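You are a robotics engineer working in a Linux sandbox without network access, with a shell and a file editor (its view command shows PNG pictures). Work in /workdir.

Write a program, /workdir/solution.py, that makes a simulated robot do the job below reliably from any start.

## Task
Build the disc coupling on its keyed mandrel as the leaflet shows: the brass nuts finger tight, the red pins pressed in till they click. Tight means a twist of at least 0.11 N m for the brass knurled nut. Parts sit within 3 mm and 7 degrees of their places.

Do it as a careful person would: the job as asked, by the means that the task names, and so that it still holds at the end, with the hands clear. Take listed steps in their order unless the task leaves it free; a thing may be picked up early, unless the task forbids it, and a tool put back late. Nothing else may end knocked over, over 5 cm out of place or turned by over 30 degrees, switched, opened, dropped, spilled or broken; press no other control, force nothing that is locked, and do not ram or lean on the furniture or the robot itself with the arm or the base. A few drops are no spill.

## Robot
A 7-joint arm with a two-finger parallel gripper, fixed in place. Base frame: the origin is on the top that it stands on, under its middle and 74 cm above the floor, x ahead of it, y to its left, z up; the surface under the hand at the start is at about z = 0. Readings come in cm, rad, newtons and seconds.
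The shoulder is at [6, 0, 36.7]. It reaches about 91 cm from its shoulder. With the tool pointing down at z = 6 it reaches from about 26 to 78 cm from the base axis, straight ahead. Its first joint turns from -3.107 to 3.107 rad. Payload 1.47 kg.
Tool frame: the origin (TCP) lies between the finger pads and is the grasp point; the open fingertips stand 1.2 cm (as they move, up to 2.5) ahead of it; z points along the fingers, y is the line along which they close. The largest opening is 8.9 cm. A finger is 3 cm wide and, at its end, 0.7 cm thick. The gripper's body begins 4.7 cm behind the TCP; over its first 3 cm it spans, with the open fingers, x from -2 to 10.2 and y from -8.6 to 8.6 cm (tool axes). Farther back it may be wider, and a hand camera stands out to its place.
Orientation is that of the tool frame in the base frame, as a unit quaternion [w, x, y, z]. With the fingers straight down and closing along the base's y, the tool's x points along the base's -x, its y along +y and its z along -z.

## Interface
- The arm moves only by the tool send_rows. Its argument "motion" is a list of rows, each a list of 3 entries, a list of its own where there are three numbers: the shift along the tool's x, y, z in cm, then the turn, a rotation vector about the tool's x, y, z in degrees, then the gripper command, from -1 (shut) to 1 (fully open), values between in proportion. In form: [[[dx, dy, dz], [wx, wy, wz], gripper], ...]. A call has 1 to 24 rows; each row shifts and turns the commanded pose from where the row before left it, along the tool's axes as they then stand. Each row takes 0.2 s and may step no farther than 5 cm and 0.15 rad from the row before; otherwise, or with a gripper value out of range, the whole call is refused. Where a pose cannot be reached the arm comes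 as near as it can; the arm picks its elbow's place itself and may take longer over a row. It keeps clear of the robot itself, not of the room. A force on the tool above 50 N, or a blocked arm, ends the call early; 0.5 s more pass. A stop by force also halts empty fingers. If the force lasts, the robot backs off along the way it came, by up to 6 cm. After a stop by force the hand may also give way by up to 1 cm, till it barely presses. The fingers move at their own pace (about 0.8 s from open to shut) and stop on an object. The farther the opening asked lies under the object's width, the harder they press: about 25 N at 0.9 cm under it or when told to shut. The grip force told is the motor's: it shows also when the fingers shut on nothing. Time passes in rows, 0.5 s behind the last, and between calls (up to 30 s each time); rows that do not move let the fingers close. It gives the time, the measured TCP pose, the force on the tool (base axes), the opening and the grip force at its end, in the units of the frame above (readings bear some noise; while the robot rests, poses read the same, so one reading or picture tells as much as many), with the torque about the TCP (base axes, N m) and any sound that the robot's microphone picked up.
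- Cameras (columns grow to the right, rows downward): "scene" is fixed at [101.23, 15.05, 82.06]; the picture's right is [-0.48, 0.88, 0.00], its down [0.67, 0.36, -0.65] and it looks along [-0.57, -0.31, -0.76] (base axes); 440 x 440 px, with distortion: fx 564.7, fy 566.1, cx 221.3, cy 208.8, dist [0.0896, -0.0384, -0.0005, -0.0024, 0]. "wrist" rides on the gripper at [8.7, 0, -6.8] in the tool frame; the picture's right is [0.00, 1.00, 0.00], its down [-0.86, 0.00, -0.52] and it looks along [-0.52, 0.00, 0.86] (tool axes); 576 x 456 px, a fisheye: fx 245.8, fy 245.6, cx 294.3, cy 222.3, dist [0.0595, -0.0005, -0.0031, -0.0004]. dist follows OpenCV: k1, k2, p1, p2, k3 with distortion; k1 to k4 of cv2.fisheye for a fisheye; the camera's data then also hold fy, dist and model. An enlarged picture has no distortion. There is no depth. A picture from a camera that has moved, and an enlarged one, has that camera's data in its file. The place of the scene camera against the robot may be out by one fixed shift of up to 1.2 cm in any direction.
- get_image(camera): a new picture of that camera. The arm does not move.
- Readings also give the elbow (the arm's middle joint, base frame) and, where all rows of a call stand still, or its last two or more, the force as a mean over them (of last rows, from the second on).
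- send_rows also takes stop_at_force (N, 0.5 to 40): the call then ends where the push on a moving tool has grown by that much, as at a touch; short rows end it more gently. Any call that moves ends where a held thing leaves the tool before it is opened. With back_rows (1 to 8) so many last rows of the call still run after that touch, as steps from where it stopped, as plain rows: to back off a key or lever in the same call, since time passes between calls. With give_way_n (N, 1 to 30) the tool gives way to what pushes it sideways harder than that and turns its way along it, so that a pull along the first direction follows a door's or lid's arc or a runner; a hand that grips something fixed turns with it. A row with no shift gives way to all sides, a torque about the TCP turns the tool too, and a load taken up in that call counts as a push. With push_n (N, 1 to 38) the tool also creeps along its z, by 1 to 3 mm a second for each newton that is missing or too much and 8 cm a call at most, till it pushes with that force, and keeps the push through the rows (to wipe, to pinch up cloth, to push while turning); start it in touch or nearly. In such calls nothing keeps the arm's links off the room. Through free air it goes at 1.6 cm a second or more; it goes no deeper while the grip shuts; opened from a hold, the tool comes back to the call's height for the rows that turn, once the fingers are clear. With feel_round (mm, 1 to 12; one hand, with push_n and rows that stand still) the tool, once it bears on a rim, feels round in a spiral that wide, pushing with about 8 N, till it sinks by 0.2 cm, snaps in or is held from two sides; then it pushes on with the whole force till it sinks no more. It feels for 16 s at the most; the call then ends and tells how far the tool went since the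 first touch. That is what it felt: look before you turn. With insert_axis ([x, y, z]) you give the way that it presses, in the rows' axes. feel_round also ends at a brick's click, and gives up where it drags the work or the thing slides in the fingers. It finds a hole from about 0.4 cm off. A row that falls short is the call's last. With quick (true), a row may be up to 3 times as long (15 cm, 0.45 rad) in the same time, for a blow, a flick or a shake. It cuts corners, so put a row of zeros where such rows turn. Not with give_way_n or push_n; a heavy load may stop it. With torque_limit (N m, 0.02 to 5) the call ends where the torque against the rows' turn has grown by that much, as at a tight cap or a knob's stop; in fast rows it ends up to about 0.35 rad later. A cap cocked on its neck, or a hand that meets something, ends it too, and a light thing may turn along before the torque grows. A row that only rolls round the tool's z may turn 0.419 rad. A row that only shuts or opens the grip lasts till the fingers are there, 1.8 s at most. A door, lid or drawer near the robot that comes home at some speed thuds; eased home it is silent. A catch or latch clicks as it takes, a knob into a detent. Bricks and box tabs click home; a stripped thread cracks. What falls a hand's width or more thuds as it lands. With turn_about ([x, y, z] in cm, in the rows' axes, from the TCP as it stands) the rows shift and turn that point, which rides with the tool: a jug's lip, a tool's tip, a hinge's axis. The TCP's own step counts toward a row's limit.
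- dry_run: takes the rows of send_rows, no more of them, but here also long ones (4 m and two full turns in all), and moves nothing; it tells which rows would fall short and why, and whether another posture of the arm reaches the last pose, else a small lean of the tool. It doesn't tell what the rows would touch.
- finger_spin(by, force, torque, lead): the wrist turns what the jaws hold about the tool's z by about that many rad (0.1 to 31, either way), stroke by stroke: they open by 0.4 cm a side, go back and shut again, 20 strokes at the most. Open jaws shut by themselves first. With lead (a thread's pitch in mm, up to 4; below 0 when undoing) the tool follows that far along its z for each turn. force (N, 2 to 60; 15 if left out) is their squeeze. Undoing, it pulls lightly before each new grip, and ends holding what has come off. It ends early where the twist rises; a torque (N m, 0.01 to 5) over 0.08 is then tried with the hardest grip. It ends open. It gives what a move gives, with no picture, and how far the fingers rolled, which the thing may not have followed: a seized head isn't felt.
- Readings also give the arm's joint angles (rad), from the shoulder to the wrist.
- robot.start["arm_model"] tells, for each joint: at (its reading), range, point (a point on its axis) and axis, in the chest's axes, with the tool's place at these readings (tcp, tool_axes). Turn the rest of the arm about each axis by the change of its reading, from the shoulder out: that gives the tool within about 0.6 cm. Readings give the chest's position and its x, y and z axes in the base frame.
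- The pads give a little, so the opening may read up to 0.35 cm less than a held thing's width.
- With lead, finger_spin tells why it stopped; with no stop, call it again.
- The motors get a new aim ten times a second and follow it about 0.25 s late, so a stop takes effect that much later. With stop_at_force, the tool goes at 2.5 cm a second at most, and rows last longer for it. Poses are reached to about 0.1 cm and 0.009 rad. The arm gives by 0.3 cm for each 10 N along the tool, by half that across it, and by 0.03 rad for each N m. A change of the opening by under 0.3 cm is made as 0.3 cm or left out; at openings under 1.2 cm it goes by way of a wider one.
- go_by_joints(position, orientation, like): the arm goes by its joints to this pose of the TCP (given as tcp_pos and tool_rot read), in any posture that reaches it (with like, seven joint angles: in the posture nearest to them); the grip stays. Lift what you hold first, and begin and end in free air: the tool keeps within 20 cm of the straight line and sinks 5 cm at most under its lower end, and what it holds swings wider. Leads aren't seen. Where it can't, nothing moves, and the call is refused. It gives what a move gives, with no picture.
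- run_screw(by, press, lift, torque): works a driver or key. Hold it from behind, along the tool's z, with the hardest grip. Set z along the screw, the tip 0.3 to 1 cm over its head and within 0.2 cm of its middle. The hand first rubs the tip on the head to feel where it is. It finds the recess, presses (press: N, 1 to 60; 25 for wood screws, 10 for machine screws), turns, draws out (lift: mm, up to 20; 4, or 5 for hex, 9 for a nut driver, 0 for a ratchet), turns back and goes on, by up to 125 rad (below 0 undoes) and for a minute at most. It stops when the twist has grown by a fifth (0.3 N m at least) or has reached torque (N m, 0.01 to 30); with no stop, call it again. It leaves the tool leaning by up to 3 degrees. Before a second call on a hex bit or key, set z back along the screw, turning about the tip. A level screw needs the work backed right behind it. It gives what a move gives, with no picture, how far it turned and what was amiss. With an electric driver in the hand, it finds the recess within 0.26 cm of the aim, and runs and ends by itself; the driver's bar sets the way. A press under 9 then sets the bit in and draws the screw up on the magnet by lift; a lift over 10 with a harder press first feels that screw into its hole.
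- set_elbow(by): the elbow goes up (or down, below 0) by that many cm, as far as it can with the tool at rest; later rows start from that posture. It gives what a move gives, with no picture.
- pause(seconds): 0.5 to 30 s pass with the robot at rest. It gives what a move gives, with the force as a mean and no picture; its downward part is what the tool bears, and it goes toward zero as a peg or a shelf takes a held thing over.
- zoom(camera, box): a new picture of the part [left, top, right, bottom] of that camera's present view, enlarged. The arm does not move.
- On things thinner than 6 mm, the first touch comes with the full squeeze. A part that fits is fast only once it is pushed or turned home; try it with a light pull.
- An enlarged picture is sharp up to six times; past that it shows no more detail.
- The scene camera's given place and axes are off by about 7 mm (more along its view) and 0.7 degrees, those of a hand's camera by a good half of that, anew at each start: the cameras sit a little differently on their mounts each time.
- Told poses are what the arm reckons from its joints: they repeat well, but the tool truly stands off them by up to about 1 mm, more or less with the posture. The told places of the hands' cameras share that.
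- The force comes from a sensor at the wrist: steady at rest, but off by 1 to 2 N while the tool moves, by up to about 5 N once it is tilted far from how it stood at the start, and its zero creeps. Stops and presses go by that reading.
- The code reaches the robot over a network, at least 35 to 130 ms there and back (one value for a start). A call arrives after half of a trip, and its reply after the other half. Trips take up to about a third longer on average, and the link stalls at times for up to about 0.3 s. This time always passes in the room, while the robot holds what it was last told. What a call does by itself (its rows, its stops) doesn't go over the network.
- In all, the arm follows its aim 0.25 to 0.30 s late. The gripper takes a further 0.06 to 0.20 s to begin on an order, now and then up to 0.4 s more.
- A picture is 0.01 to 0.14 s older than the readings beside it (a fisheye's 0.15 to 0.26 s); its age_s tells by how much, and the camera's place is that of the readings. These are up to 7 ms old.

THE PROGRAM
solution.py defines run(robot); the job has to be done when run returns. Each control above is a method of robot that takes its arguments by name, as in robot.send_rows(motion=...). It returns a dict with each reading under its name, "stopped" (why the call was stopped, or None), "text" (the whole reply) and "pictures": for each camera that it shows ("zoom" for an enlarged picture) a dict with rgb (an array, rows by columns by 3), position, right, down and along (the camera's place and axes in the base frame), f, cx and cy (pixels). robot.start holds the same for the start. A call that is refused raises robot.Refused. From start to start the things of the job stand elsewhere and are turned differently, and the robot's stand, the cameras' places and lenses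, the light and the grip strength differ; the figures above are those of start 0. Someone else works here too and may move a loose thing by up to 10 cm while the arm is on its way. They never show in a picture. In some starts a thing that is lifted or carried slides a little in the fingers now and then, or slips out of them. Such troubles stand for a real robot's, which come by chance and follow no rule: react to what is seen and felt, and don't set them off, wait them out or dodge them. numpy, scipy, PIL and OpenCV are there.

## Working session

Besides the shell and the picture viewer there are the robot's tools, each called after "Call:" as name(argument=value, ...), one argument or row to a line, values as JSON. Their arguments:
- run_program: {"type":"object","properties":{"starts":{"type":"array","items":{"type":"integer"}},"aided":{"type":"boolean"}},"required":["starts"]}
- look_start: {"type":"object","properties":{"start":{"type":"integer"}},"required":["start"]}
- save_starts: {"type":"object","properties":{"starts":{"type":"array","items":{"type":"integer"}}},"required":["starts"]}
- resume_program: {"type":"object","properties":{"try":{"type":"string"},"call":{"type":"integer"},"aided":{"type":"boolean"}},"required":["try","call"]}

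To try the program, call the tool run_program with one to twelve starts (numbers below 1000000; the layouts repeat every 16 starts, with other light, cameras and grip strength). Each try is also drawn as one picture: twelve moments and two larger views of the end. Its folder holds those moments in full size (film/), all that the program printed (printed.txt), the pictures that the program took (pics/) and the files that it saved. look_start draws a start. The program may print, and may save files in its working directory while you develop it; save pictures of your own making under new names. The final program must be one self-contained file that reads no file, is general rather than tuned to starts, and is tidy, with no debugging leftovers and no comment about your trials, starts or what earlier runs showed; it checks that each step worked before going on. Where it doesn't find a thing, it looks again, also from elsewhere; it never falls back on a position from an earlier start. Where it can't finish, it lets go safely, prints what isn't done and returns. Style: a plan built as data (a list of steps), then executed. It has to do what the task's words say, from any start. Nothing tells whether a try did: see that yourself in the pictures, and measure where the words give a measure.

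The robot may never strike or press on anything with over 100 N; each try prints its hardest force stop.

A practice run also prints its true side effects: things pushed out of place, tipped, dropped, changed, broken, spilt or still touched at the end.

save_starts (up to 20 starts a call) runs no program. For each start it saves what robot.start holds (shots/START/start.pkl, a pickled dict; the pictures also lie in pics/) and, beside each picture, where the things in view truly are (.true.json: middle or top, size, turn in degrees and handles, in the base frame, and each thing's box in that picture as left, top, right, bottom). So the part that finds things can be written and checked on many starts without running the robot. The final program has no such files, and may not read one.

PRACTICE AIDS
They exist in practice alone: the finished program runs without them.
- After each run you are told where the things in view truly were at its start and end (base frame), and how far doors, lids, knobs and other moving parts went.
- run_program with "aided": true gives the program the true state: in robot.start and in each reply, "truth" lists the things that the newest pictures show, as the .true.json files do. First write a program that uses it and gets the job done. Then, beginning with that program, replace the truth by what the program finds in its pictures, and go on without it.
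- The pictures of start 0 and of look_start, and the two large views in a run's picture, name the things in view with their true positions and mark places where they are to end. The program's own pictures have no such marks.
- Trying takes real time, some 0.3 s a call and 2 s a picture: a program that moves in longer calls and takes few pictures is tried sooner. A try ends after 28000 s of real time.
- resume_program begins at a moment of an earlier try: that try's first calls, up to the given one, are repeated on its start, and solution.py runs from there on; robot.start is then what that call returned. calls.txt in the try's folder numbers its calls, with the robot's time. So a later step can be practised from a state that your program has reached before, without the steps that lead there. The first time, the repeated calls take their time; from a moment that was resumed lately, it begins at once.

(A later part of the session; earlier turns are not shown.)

```bash
cd /workdir; cat src/a_* src/b_* src/c_*
```

```text
"""Builds the disc coupling on its keyed mandrel.

The hand camera surveys the bench and is calibrated on the mandrel's plate.  Each part is
then located by fitting its known outline to enlarged pictures: on the bench, in the
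fingers, and again once it is in place.  Lengths are in cm, angles in rad, and a pose is a
4 x 4 matrix.
"""
import re
from collections import Counter, namedtuple
from contextlib import suppress
from functools import lru_cache
from itertools import chain, islice, permutations, product

import cv2
import numpy as np
from scipy.spatial.transform import Rotation

DEG = np.pi / 180
THIRD = 2 * np.pi / 3
UP = np.array([0.0, 0.0, 1.0])


class Setback(Exception):
    """An action did not work out; the step may be tried again."""


# ---------------------------------------------------------------- geometry

def frame(position=(0, 0, 0), rotation=np.eye(3)):
    pose = np.eye(4)
    pose[:3, :3], pose[:3, 3] = rotation, position
    return pose


def shift(x=0.0, y=0.0, z=0.0):
    return frame((x, y, z))


def turn(x=0.0, y=0.0, z=0.0):
    return frame(rotation=Rotation.from_rotvec([x, y, z]).as_matrix())


def twist(step):
    """The pose for three shifts followed by a rotation vector."""
    return frame(step[:3], Rotation.from_rotvec(step[3:]).as_matrix())


def untwist(pose):
    return np.concatenate([pose[:3, 3], Rotation.from_matrix(pose[:3, :3]).as_rotvec()])


def inverse(pose):
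    return frame(-pose[:3, 3] @ pose[:3, :3], pose[:3, :3].T)


def between(first, second, share):
    return first @ twist(share * untwist(inverse(first) @ second))


def apply(pose, points):
    return np.asarray(points, float) @ pose[:3, :3].T + pose[:3, 3]


def raised(pose, height):
    return shift(z=height) @ pose


def yaw_of(pose):
    return np.arctan2(pose[1, 0], pose[0, 0])


def levelled(pose):
    """The pose stood upright on the bench."""
    return shift(*pose[:2, 3]) @ turn(z=yaw_of(pose))


def wrap(angle, period=2 * np.pi):
    return (angle + period / 2) % period - period / 2


def polar(radius, angle):
    return radius * np.cos(angle), radius * np.sin(angle)


def gap(first, second):
    """Horizontal distance between two poses."""
    return float(np.hypot(*(first[:2, 3] - second[:2, 3])))


def lean_between(first, second):
    """Angle between the z axes of two poses."""
    return float(np.arccos(np.clip(first[:3, 2] @ second[:3, 2], -1, 1)))


def hand_down(heading, tilt=0.0):
    """Fingers down with the camera towards `heading`; a positive tilt lifts the camera."""
    return turn(z=heading) @ turn(x=np.pi) @ turn(y=tilt)


# ---------------------------------------------------------------- shapes of things

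BOLT_CIRCLE = 3.8
PLATE_TOP, MANDREL_TOP = 1.0, 7.4
HUB_HEIGHT, FLANGE, STUD_TOP = 2.8, 0.9, 4.9
BUSH_HEIGHT, NUT_HEIGHT, RING_THICKNESS, RING_HEIGHT = 1.0, 1.6, 0.3, 1.3
PIN_SHANK, PIN_LENGTH = 2.0, 3.2
# The robot stands on a slab that juts out over a round pedestal.
STAND_BOTTOM, STAND_TOP, PEDESTAL_RADIUS = 5.8, 10.0, 11.0
COLUMN_RADIUS, COLUMN_TOP, TALLEST = 6.5, 42.0, 27.5
BOLTS = list(product((-3.7, 3.7), (-4.1, 4.1)))
KEY_SIDE = [k * THIRD for k in range(3)]
STUD_SIDE = [np.pi + k * THIRD for k in range(3)]


def disc(radius, cx=0.0, cy=0.0):
    return lambda x, y: np.hypot(x - cx, y - cy) - radius


def slab(x0, x1, y0, y1):
    return lambda x, y: np.maximum(np.maximum(x0 - x, x - x1), np.maximum(y0 - y, y - y1))


def arm_half_width(x):
    return 1.0 + 0.124 * (BOLT_CIRCLE - x)


def spider(first_arm):
    """Signed distance to a hub's three-armed flange."""
    def distance(x, y):
        radius = np.hypot(x, y)
        along, across = polar(radius, wrap(np.arctan2(y, x) - first_arm, THIRD))
        arm = np.where(along < BOLT_CIRCLE, abs(across) - arm_half_width(along),
                       np.hypot(along - BOLT_CIRCLE, across) - 0.98)
        return np.minimum(arm, radius - 1.9)
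    return distance


def ring_radius(angle):
    return np.interp(abs(wrap(angle, np.pi / 3)) / DEG, [0, 3, 6, 9, 12, 15, 18, 21, 24, 30],
                     [4.7, 4.67, 4.57, 4.42, 4.23, 4.1, 4.01, 3.93, 3.89, 3.88])


def ring_blank(x, y):
    radius = np.hypot(x, y)
    return np.maximum(radius - ring_radius(np.arctan2(y, x)), 2.4 - radius)


def curve(points):
    """Edge samples (point and tangent) midway between successive points."""
    points = np.asarray(points, float)
    steps = np.diff(points, axis=0)
    return np.hstack([points[:-1] + steps / 2, steps / np.linalg.norm(steps, axis=1)[:, None]])


def line(start, end, count):
    return curve(np.linspace(start, end, count + 1))


def arc(radius, z, count, centre=(0, 0), start=0.0, end=2 * np.pi):
    angle = start + (end - start) * (np.arange(count) + 0.5) / count
    x, y = polar(radius, angle)
    return np.column_stack([x + centre[0], y + centre[1], np.full(count, z),
                            -np.sin(angle), np.cos(angle), np.zeros(count)])


def moved(pose, edges):
    return np.hstack([apply(pose, edges[:, :3]), edges[:, 3:] @ pose[:3, :3].T])


def spider_edges(arms, z):
    one = np.vstack([arc(0.98, z, 12, (BOLT_CIRCLE, 0), -1.35, 1.35)]
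                    + [line((1.7, side * arm_half_width(1.7), z), (BOLT_CIRCLE, side, z), 9)
                       for side in (-1, 1)])
    return np.vstack([moved(turn(z=angle), one) for angle in arms])


class Shape:
    """Upright prisms (outline, bottom, top) with the edges that pictures show of them.

    `rims` are fixed edges; `barrels` (x, y, radius, bottom, top) are cylinders whose
    outline depends on where the camera is.
    """

    def __init__(self, solids, rims=(), barrels=(), extent=5.3):
        self.solids, self.barrels, self.extent = solids, barrels, extent
        self.rims = np.vstack(rims) if len(rims) else np.zeros((0, 6))
        self._skin = None

    def plus(self, rims, barrels):
        return Shape(self.solids, [self.rims, *rims], [*self.barrels, *barrels], self.extent)

    def edges(self, eye):
        found = [self.rims]
        for x, y, radius, bottom, top in self.barrels:
            towards = np.arctan2(eye[1] - y, eye[0] - x)
            spread = np.arccos(min(1.0, radius / max(np.hypot(eye[0] - x, eye[1] - y), 1e-6)))
            for side in (-1, 1):
                dx, dy = polar(radius, towards + side * spread)
                found.append(line((x + dx, y + dy, bottom), (x + dx, y + dy, top),
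                                  int(np.clip(7 * (top - bottom), 4, 14))))
        return np.vstack(found)

    def hides(self, points, eye, margin):
        """Which points the shape, grown by `margin`, hides from the eye (all in its frame)."""
        rays = eye - points
        rise = np.where(abs(rays[:, 2]) < 1e-6, 1e-6, rays[:, 2])
        hidden = np.zeros(len(points), bool)
        for outline, bottom, top in self.solids:
            ends = np.array([bottom - margin - points[:, 2], top + margin - points[:, 2]]) / rise
            near, far = np.clip(np.sort(ends, axis=0), 0, 1)
            along = near[:, None] + (far - near)[:, None] * np.linspace(0, 1, 24) ** 1.6
            distance = outline(points[:, :1] + along * rays[:, :1],
                               points[:, 1:2] + along * rays[:, 1:2])
            hidden |= (far > near) & (distance.min(axis=1) < margin)
        return hidden

    def covers(self, point, margin):
        """Whether a point lies over or under the shape, grown by `margin`."""
        return any(outline(point[0], point[1]) < margin for outline, _, _ in self.solids)

    @property
    def skin(self):
        """Points that cover the surface."""
        if self._skin is None:
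            x, y = np.meshgrid(*[np.arange(-self.extent, self.extent, 0.14)] * 2)
            points = []
            for outline, bottom, top in self.solids:
                distance = outline(x, y)
                for z in np.linspace(bottom, top, int((top - bottom) / 0.14) + 2):
                    keep = (distance < 0.06) & ((distance > -0.1) | (z in (bottom, top)))
                    points.append(np.column_stack([x[keep], y[keep], np.full(keep.sum(), z)]))
            self._skin = np.vstack(points)
        return self._skin


def make_mandrel():
    corners = [(4.8, -5.2), (4.8, 5.2), (-4.8, 5.2), (-4.8, -5.2)]
    sides = [line((*corners[k - 1], PLATE_TOP), (*corners[k], PLATE_TOP), 30)[1:-1]
             for k in range(4)]
    return Shape(
        [(slab(-4.8, 4.8, -5.2, 5.2), 0, PLATE_TOP), (disc(1.0), PLATE_TOP, MANDREL_TOP - 0.27),
         (disc(0.8), PLATE_TOP, MANDREL_TOP),
         (slab(0, 1.3, -0.3, 0.3), PLATE_TOP, MANDREL_TOP - 0.3)]
        + [(disc(0.62, *bolt), PLATE_TOP, PLATE_TOP + 0.7) for bolt in BOLTS],
        sides + [arc(0.88, PLATE_TOP + 0.13, 20, bolt) for bolt in BOLTS]
        + [arc(0.8, MANDREL_TOP, 32), arc(1.0, MANDREL_TOP - 0.27, 32)])


def make_studded_hub():
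    studs = [polar(BOLT_CIRCLE, angle) for angle in STUD_SIDE]
    return Shape(
        [(disc(1.9), 0, HUB_HEIGHT), (spider(np.pi), HUB_HEIGHT - FLANGE, HUB_HEIGHT)]
        + [(disc(0.3, *stud), HUB_HEIGHT, STUD_TOP - 0.1) for stud in studs],
        [spider_edges(STUD_SIDE, HUB_HEIGHT), arc(1.03, HUB_HEIGHT, 30, start=0.45, end=5.83)]
        + [arc(1.91, HUB_HEIGHT, 4, start=a - 0.25, end=a + 0.25) for a in KEY_SIDE]
        + [arc(0.205, STUD_TOP, 10, stud) for stud in studs],
        [(*stud, 0.3, HUB_HEIGHT + 0.3, STUD_TOP - 0.2) for stud in studs])


def make_drilled_hub():
    return Shape(
        [(disc(1.9), 0, HUB_HEIGHT), (spider(0), 0, FLANGE)],
        [spider_edges(KEY_SIDE, FLANGE), arc(1.03, HUB_HEIGHT, 30, start=0.45, end=5.83),
         arc(1.89, HUB_HEIGHT, 48)]
        + [arc(0.33, FLANGE, 14, polar(BOLT_CIRCLE, angle)) for angle in KEY_SIDE],
        [(0, 0, 1.9, FLANGE + 0.3, HUB_HEIGHT - 0.1)])


def make_ring():
    bushes = [polar(BOLT_CIRCLE, angle) for angle in KEY_SIDE]
    angle = np.linspace(0, 2 * np.pi, 121)
    outline = curve(np.column_stack([*polar(ring_radius(angle), angle), np.zeros(121)]))
    return Shape(
        [(ring_blank, 0, RING_THICKNESS)]
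        + [(disc(0.7, *bush), 0, RING_HEIGHT) for bush in bushes],
        [moved(shift(z=z), edges) for z in (0, RING_THICKNESS)
         for edges in (outline, arc(2.4, 0, 44))]
        + [arc(0.335, RING_THICKNESS, 14, polar(BOLT_CIRCLE, a)) for a in STUD_SIDE]
        + [arc(0.67, RING_HEIGHT, 24, bush) for bush in bushes]
        + [arc(0.4, RING_HEIGHT, 12, bush) for bush in bushes])


def make_spacer():
    return Shape([(disc(0.7), 0, BUSH_HEIGHT)],
                 [arc(0.672, BUSH_HEIGHT, 40), arc(0.39, BUSH_HEIGHT, 20), arc(0.695, 0.03, 28),
                  arc(0.39, 0, 20)],
                 [(0, 0, 0.7, 0.1, BUSH_HEIGHT - 0.1)], extent=0.9)


def make_nut():
    """The knurled end is up, the plain skirt down."""
    return Shape([(disc(0.78), 0.3, NUT_HEIGHT - 0.05), (disc(0.7), 0, NUT_HEIGHT)],
                 [arc(0.735, NUT_HEIGHT, 40), arc(0.375, NUT_HEIGHT, 20), arc(0.655, 0, 28),
                  arc(0.41, 0, 24)],
                 [(0, 0, 0.78, 0.4, NUT_HEIGHT - 0.1)], extent=0.9)


def make_pin():
    """The tip is at the origin and the head is up."""
    return Shape([(disc(0.3), 0.35, PIN_SHANK), (disc(0.7), PIN_SHANK, PIN_LENGTH - 0.1),
                  (disc(0.6), PIN_SHANK, PIN_LENGTH), (disc(0.17), 0, 0.35)],
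                 [arc(0.7, PIN_SHANK, 40), arc(0.7, PIN_LENGTH - 0.1, 28),
                  arc(0.6, PIN_LENGTH, 28), arc(0.17, 0, 12)],
                 [(0, 0, 0.3, 0.4, PIN_SHANK - 0.05),
                  (0, 0, 0.7, PIN_SHANK + 0.05, PIN_LENGTH - 0.15)], extent=0.8)


def make_block(height):
    corners = [(2, -5.8, height), (2, 5.8, height), (-2, 5.8, height), (-2, -5.8, height)]
    return Shape([(slab(-2, 2, -5.8, 5.8), 0, height)],
                 [line(corners[k - 1], corners[k], 36 if k % 2 else 14) for k in range(4)],
                 extent=6.3)


SHAPES = {"nut block": make_block(1.0), "pin block": make_block(2.4),
          "mandrel": make_mandrel(), "studded hub": make_studded_hub(),
          "drilled hub": make_drilled_hub(), "flex ring": make_ring(),
          "spacer bush": make_spacer(), "brass nut": make_nut(), "red pin": make_pin()}
# The large parts with the edges of their undersides too, for when they have fallen over.
OVERTURNED = {
    "flex ring": SHAPES["flex ring"].plus(
        [arc(0.335, 0, 14, polar(BOLT_CIRCLE, angle)) for angle in KEY_SIDE + STUD_SIDE], []),
    "studded hub": SHAPES["studded hub"].plus(
        [spider_edges(STUD_SIDE, HUB_HEIGHT - FLANGE), arc(1.89, 0, 48), arc(1.03, 0, 30)],
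        [(0, 0, 1.9, 0.1, HUB_HEIGHT - FLANGE - 0.1)]),
    "drilled hub": SHAPES["drilled hub"].plus(
        [spider_edges(KEY_SIDE, 0), arc(1.03, 0, 30),
         *(arc(0.33, 0, 14, polar(BOLT_CIRCLE, angle)) for angle in KEY_SIDE)], [])}

STAND = Shape([(slab(-16, 13.6, -13, 22), STAND_BOTTOM, STAND_TOP)], extent=22.5)
MAX_OPENING, FINGER_HALF_WIDTH = 8.9, 1.52


def from_stand(points):
    """How far points lie outside the outline of the robot's stand."""
    return STAND.solids[0][0](points[..., 0], points[..., 1])


def tip_depth(opening):
    """How far the fingertips stand ahead of the TCP."""
    return float(np.interp(opening, [0, 1.5, 2.2, 3, 4, 5.5, 6.8, 7.5, 8.9],
                           [2.4, 2.48, 2.5, 2.47, 2.4, 2.16, 1.89, 1.71, 1.2]))


def hand_boxes(opening):
    """Boxes (x0, x1, y0, y1, z0, z1) in the tool frame: eight of the fingers, then the rest."""
    tip, half = tip_depth(opening), opening / 2
    finger = [(FINGER_HALF_WIDTH, 0, 0.7, 4, 0), (1.05, 0.7, 1.35, 4, 0.9),
              (1.45, 0.3, 2.2, 6.5, 3.7), (1.0, 2.2, min(5.3, 8.7 - half), 9, 5.4)]
    boxes = [(-wide, wide, *sorted((side * (half + inner), side * (half + outer))),
              tip - back, tip - front)
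             for wide, inner, outer, back, front in finger for side in (-1, 1)]
    return boxes + [(-2.3, 3.0, -5.1, 5.1, -9, -4.7), (-3.8, 3.8, -5, 5, -22, -9),
                    (-5.6, -3.2, -1.8, 1.8, -12, -8.3), (7.6, 11, -1.6, 1.6, -10, -6.6),
                    (3.8, 7.6, -0.6, 0.6, -12.5, -9)]


def hand_shape(opening):
    return Shape([(slab(*box[:4]), *box[4:]) for box in hand_boxes(opening)[:9]])


@lru_cache
def hand_points(opening):
    """Points on the surface of the fingers, and on that of the rest of the hand."""
    clouds = []
    for index, box in enumerate(hand_boxes(opening)):
        spacing = 0.3 if index < 4 else 1.0
        axes = [np.linspace(low, high, int((high - low) / spacing) + 2)
                for low, high in zip(box[::2], box[1::2])]
        points = np.stack(np.meshgrid(*axes), axis=-1).reshape(-1, 3)
        clouds.append(points[((points == box[::2]) | (points == box[1::2])).any(axis=1)])
    return np.vstack(clouds[:4]), np.vstack(clouds[4:])


def hand_cloud(opening):
    fingers, rest = hand_points(round(opening, 1))
    return np.vstack([fingers[::7], rest])


# ---------------------------------------------------------------- pictures

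Body = namedtuple("Body", "shape pose")
Fit = namedtuple("Fit", "pose quality")


def sample(image, pixels):
    """The image's values at an array of (column, row) places."""
    flat = np.asarray(pixels, np.float32).reshape(-1, 2)
    padded = np.zeros((-(-len(flat) // 512) * 512 or 512, 2), np.float32)
    padded[:len(flat)] = flat
    values = cv2.remap(image, padded.reshape(-1, 512, 2), None, cv2.INTER_LINEAR,
                       borderMode=cv2.BORDER_REPLICATE)
    return values.reshape(len(padded), -1)[:len(flat)].reshape(pixels.shape[:-1] + image.shape[2:])


def chroma(rgb):
    """Red against green and blue against green, whatever the brightness."""
    return (rgb[..., ::2] - rgb[..., 1:2]) / (rgb.sum(axis=-1, keepdims=True) + 0.06)


def edge_features(rgb):
    return np.dstack([(rgb.mean(axis=2) + 0.02) ** 0.6, 1.2 * chroma(rgb)]).astype(np.float32)


def edge_field(features, floor):
    """Edge strength (0 to 1) times the cosine and sine of twice the gradient's angle."""
    dx, dy = (cv2.Sobel(features, cv2.CV_32F, *order, scale=1 / 8) for order in ((1, 0), (0, 1)))
    xx, yy, xy = (dx * dx).sum(axis=2), (dy * dy).sum(axis=2), (dx * dy).sum(axis=2)
    return np.dstack([xx - yy, 2 * xy]) / (xx + yy + floor ** 2)[..., None]


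class Mount:
    """By how much a camera truly stands off its told pose."""

    def __init__(self):
        self.error = np.eye(4)


class Shot:
    """A picture with its camera and the bodies that block its view, such as the hand."""

    def __init__(self, picture, mount, hand=None):
        self.lens = {key: value for key, value in picture.items() if key != "rgb"}
        self.rgb = np.asarray(picture["rgb"])
        axes = np.column_stack([picture["right"], picture["down"], picture["along"]])
        self.told = frame(picture["position"], Rotation.from_matrix(axes).as_matrix())
        self.mount, self.hand = mount, hand
        self.blockers = [hand, Body(STAND, frame())] if hand else []

    @property
    @lru_cache(maxsize=3)
    def smooth(self):
        return cv2.GaussianBlur(np.float32(self.rgb) / 255, (0, 0), 0.8)

    @property
    @lru_cache(maxsize=4)
    def features(self):
        return edge_features(self.smooth)

    @property
    def pose(self):
        return self.told @ self.mount.error

    @property
    def eye(self):
        return self.pose[:3, 3]

    def project(self, points, camera=None):
        local = apply(inverse(self.pose if camera is None else camera), points)
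        lens, flat, depth = self.lens, local[..., :2], local[..., 2:]
        if lens.get("model") == "fisheye":
            radius = np.linalg.norm(flat, axis=-1, keepdims=True) + 1e-9
            angle = np.minimum(np.arctan2(radius, depth), 1.5)
            flat = flat * angle * np.polyval([*lens["dist"][::-1], 1], angle ** 2) / radius
        else:
            flat = flat / np.maximum(depth, 1e-3)
            if lens.get("model") == "radial":
                square = np.minimum((flat ** 2).sum(axis=-1, keepdims=True), 1.0)
                flat = flat * (1 + square * (lens["dist"][0] + square * lens["dist"][1]))
        return flat * [lens["f"], lens.get("fy", lens["f"])] + [lens["cx"], lens["cy"]]

    def contains(self, pixels, border=3):
        height, width = self.rgb.shape[:2]
        inside = ((pixels > border) & (pixels < [width - 1 - border, height - 1 - border]))
        inside = inside.all(axis=-1)
        if self.lens.get("model") == "fisheye":
            centre = [self.lens["cx"], self.lens["cy"]]
            inside &= np.linalg.norm(pixels - centre, axis=-1) < 1.05 * self.lens["f"]
        return inside

    def scale(self, point):
        """Pixels per cm at a point."""
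        local = apply(inverse(self.pose), point)
        fisheye = self.lens.get("model") == "fisheye"
        return self.lens["f"] / max(np.linalg.norm(local) if fisheye else local[2], 1.0)

    def sees(self, points, others=()):
        seen = self.contains(self.project(points))
        for shape, pose in [*others, *self.blockers]:
            back = inverse(pose)
            seen &= ~shape.hides(apply(back, points), apply(back, self.eye), 0.03)
        return seen

    def visible_edges(self, body, others=()):
        """The body's edge samples, in its own frame, that nothing hides."""
        eye = apply(inverse(body.pose), self.eye)
        edges = body.shape.edges(eye)
        edges = edges[~body.shape.hides(edges[:, :3], eye, -0.03)]
        return edges[self.sees(apply(body.pose, edges[:, :3]), others)]

    def outline(self, edges):
        """Where edge samples fall in the picture, and their normals there."""
        pixels = self.project(edges[..., :3])
        along = self.project(edges[..., :3] + 0.01 * edges[..., 3:]) - pixels
        along /= np.linalg.norm(along, axis=-1, keepdims=True) + 1e-12
        return pixels, along[..., ::-1] * [1, -1]

    def nearest_edges(self, pixels, normals, reach):
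        """Offset along each normal to the most likely edge, and that edge's contrast."""
        steps = np.arange(-reach - 2, reach + 3)
        places = pixels[:, None] + steps[:, None] * normals[:, None]
        beside = (normals[:, ::-1] * [1, -1])[:, None]
        profile = sum(sample(self.features, places + k * beside) for k in (-1.5, 0, 1.5)) / 3
        slope = np.linalg.norm(profile[:, 2:] - profile[:, :-2], axis=-1)
        before, middle, after = slope[:, :-2], slope[:, 1:-1], slope[:, 2:]
        peaks = (middle >= before) & (middle >= after)
        merit = peaks * np.sqrt(middle) * np.exp(-1.4 * (steps[2:-2] / reach) ** 2)
        best = np.arange(len(pixels)), merit.argmax(axis=1)
        bend = np.minimum(before[best] - 2 * middle[best] + after[best], -1e-6)
        offset = steps[2:-2][best[1]] + np.clip(0.5 * (before[best] - after[best]) / bend, -1, 1)
        return offset, middle[best] * peaks[best]


Match = namedtuple("Match", "shot points targets normals weights scale")


def match_edges(body, shot, others, reach):
    """Pairs the body's visible edge samples with edges up to `reach` cm from them."""
    edges = shot.visible_edges(body, others)
    scale = shot.scale(body.pose[:3, 3])
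    pixels, normals = shot.outline(moved(body.pose, edges))
    offset, contrast = shot.nearest_edges(pixels, normals, max(3, int(reach * scale)))
    return Match(shot, edges[:, :3], pixels + offset[:, None] * normals, normals,
                 np.clip((contrast - 0.012) / 0.04, 0, 1), scale)


def misses(match, pose, camera=None):
    """How far, in pixels, the samples lie from their edges."""
    pixels = match.shot.project(apply(pose, match.points), camera)
    return ((pixels - match.targets) * match.normals).sum(axis=1)


def support(matches, pose):
    """The share of the edge samples that lie on a clear edge."""
    hits = np.concatenate([(abs(misses(m, pose)) < max(1.0, 0.03 * m.scale)) * m.weights
                           for m in matches])
    return float(hits.sum() / max(len(hits), 25))


def robust_step(residuals, weights, noise, value, spread):
    """Re-weighted least squares about `value`, whose prior is zero give or take `spread`."""
    base = residuals(value)
    slopes = np.column_stack([(residuals(value + step) - base) / 1e-4
                              for step in 1e-4 * np.eye(len(value))])
    change = np.zeros(len(value))
    for _ in range(5):
        trust = weights / (1 + ((base + slopes @ change) / noise) ** 2) / (4 * noise) ** 2
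        weighted = slopes.T * trust
        change = np.linalg.solve(weighted @ slopes + np.diag(spread ** -2.0),
                                 -weighted @ base - value / spread ** 2)
    return value + change


def refine(body, shots, spread, others=(), pivot=None, start=None, reach=0.2):
    """Fits a body's pose to pictures.

    The pose may differ from `body.pose` by about `spread`: shifts along and turns about the
    axes of the frame `pivot`.  The search begins at `start`.
    """
    pivot = frame(body.pose[:3, 3]) if pivot is None else pivot
    spread, rest = np.asarray(spread, float), inverse(pivot) @ body.pose

    def pose_at(value):
        return pivot @ twist(value) @ rest

    value = np.zeros(6) if start is None else untwist(inverse(pivot) @ start @ inverse(rest))
    for span in np.geomspace(reach, 0.05, 5):
        matches = [match_edges(Body(body.shape, pose_at(value)), s, others, span) for s in shots]
        noise = np.concatenate([np.full(len(m.points), max(0.5, span * m.scale / 5))
                                for m in matches])
        value = robust_step(lambda v: np.concatenate([misses(m, pose_at(v)) for m in matches]),
                            np.concatenate([m.weights for m in matches]), noise, value, spread)
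    return Fit(pose_at(value), support(matches, pose_at(value)))


def best_guesses(body, shot, pivot, ranges, others, count):
    """Tries a grid of poses about `pivot` and returns the best, unlike each other.

    `ranges` maps an axis (0 to 2 shifts, 3 to 5 turns) to its half range and step.
    """
    axes = [np.arange(-int(half / step + 0.5), int(half / step + 0.5) + 1) * step
            for half, step in (ranges.get(axis, (0, 1)) for axis in range(6))]
    steps = np.array([ranges.get(axis, (0, 1))[1] for axis in range(6)])
    edges = shot.visible_edges(body, others)
    if len(edges) < 10:
        return [body.pose]
    rest = inverse(pivot) @ body.pose
    edges = moved(rest, edges[::len(edges) // 160 + 1])
    blur = max(0.7, 0.5 * min(ranges[a][1] for a in ranges if a < 3) * shot.scale(pivot[:3, 3]))
    field = cv2.GaussianBlur(edge_field(shot.features, 0.012), (0, 0), blur)
    shifts = np.array(list(product(*axes[:3])))
    values, scores = [], []
    for rotation in product(*axes[3:]):
        turned = moved(pivot @ turn(*rotation), edges)
        normals = shot.outline(turned)[1]
        wanted = np.column_stack([normals[:, 0] ** 2 - normals[:, 1] ** 2, 2 * normals.prod(1)])
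        pixels = shot.project(turned[:, :3] + (shifts @ pivot[:3, :3].T)[:, None])
        scores.append((sample(field, pixels) * wanted).sum(axis=2).mean(axis=1))
        values.append(np.hstack([shifts, np.tile(rotation, (len(shifts), 1))]))
    values, scores, guesses = np.vstack(values), np.concatenate(scores), []
    for _ in range(count):
        value = values[scores.argmax()]
        guesses.append(pivot @ twist(value) @ rest)
        scores[(abs(values - value) / steps).max(axis=1) < 1.5] = -1
    return guesses


def locate(body, shots, ranges, spread, others=(), pivot=None, count=4):
    """A coarse search in the first picture, then the best fit to all of them."""
    pivot = frame(body.pose[:3, 3]) if pivot is None else pivot
    fits = [refine(body, shots, spread, others, pivot, guess, reach=1.3 * ranges[0][1] + 0.02)
            for guess in best_guesses(body, shots[0], pivot, ranges, others, count)]
    return max(fits, key=lambda fit: fit.quality)


def locate_plate(plate, shot, reach):
    ranges = {0: (reach, 0.25), 1: (reach, 0.25), 2: (1.5, 0.5), 5: (4 * reach * DEG, 2.5 * DEG)}
    return locate(Body(SHAPES["mandrel"], plate), [shot], ranges, [3, 3, 2, 0.02, 0.02, 1])


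def calibrate(mount, plate, shots):
    """Fits the camera's mounting error and the plate's place together to several views."""
    shape = SHAPES["mandrel"]
    spread = np.array([0.5] * 3 + [0.01] * 3 + [5, 5, 0.005, 1e-3, 1e-3, 1])
    fits = [(shot, locate_plate(plate, shot, 1.5)) for shot in shots]
    views = [(shot, fit.pose) for shot, fit in fits if fit.quality > 0.5]
    if len(views) < 2:
        raise Setback("the mandrel's plate is not in clear view")
    value = np.concatenate([untwist(mount.error), np.zeros(6)])

    def residuals(v):
        return np.concatenate([misses(m, plate @ twist(v[6:]), m.shot.told @ twist(v[:6]))
                               for m in matches])

    matches = [match_edges(Body(shape, pose), shot, (), 0.06) for shot, pose in views]
    for noise in (20, 5, 1.5, 0.8, 0.6, 0.6):
        value = robust_step(residuals, np.concatenate([m.weights for m in matches]), noise,
                            value, spread)
        mount.error, pose = twist(value[:6]), plate @ twist(value[6:])
        if noise < 1:
            matches = [match_edges(Body(shape, pose), shot, (), 0.1) for shot, _ in views]
    return Fit(levelled(pose), support(matches, pose))


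def brightness(shots, points, others=()):
    """Median brightness of those of the points that the pictures show; None if too few."""
    values = np.concatenate([sample(shot.smooth, shot.project(points)).mean(axis=1)
                             [shot.sees(points, others)] for shot in shots])
    return float(np.median(values)) if len(values) >= 3 else None


def turn_to_key(plate, shots):
    """The plate's pose, of two like ones, that has the black key on its x axis."""
    key = [(1.15, 0, z) for z in np.arange(2, 7, 0.5)]
    post = Body(Shape([(disc(0.95), 0, MANDREL_TOP)]), plate)
    return min((plate, plate @ turn(z=np.pi)),
               key=lambda pose: brightness(shots, apply(pose, key), [post]) or 1)
```

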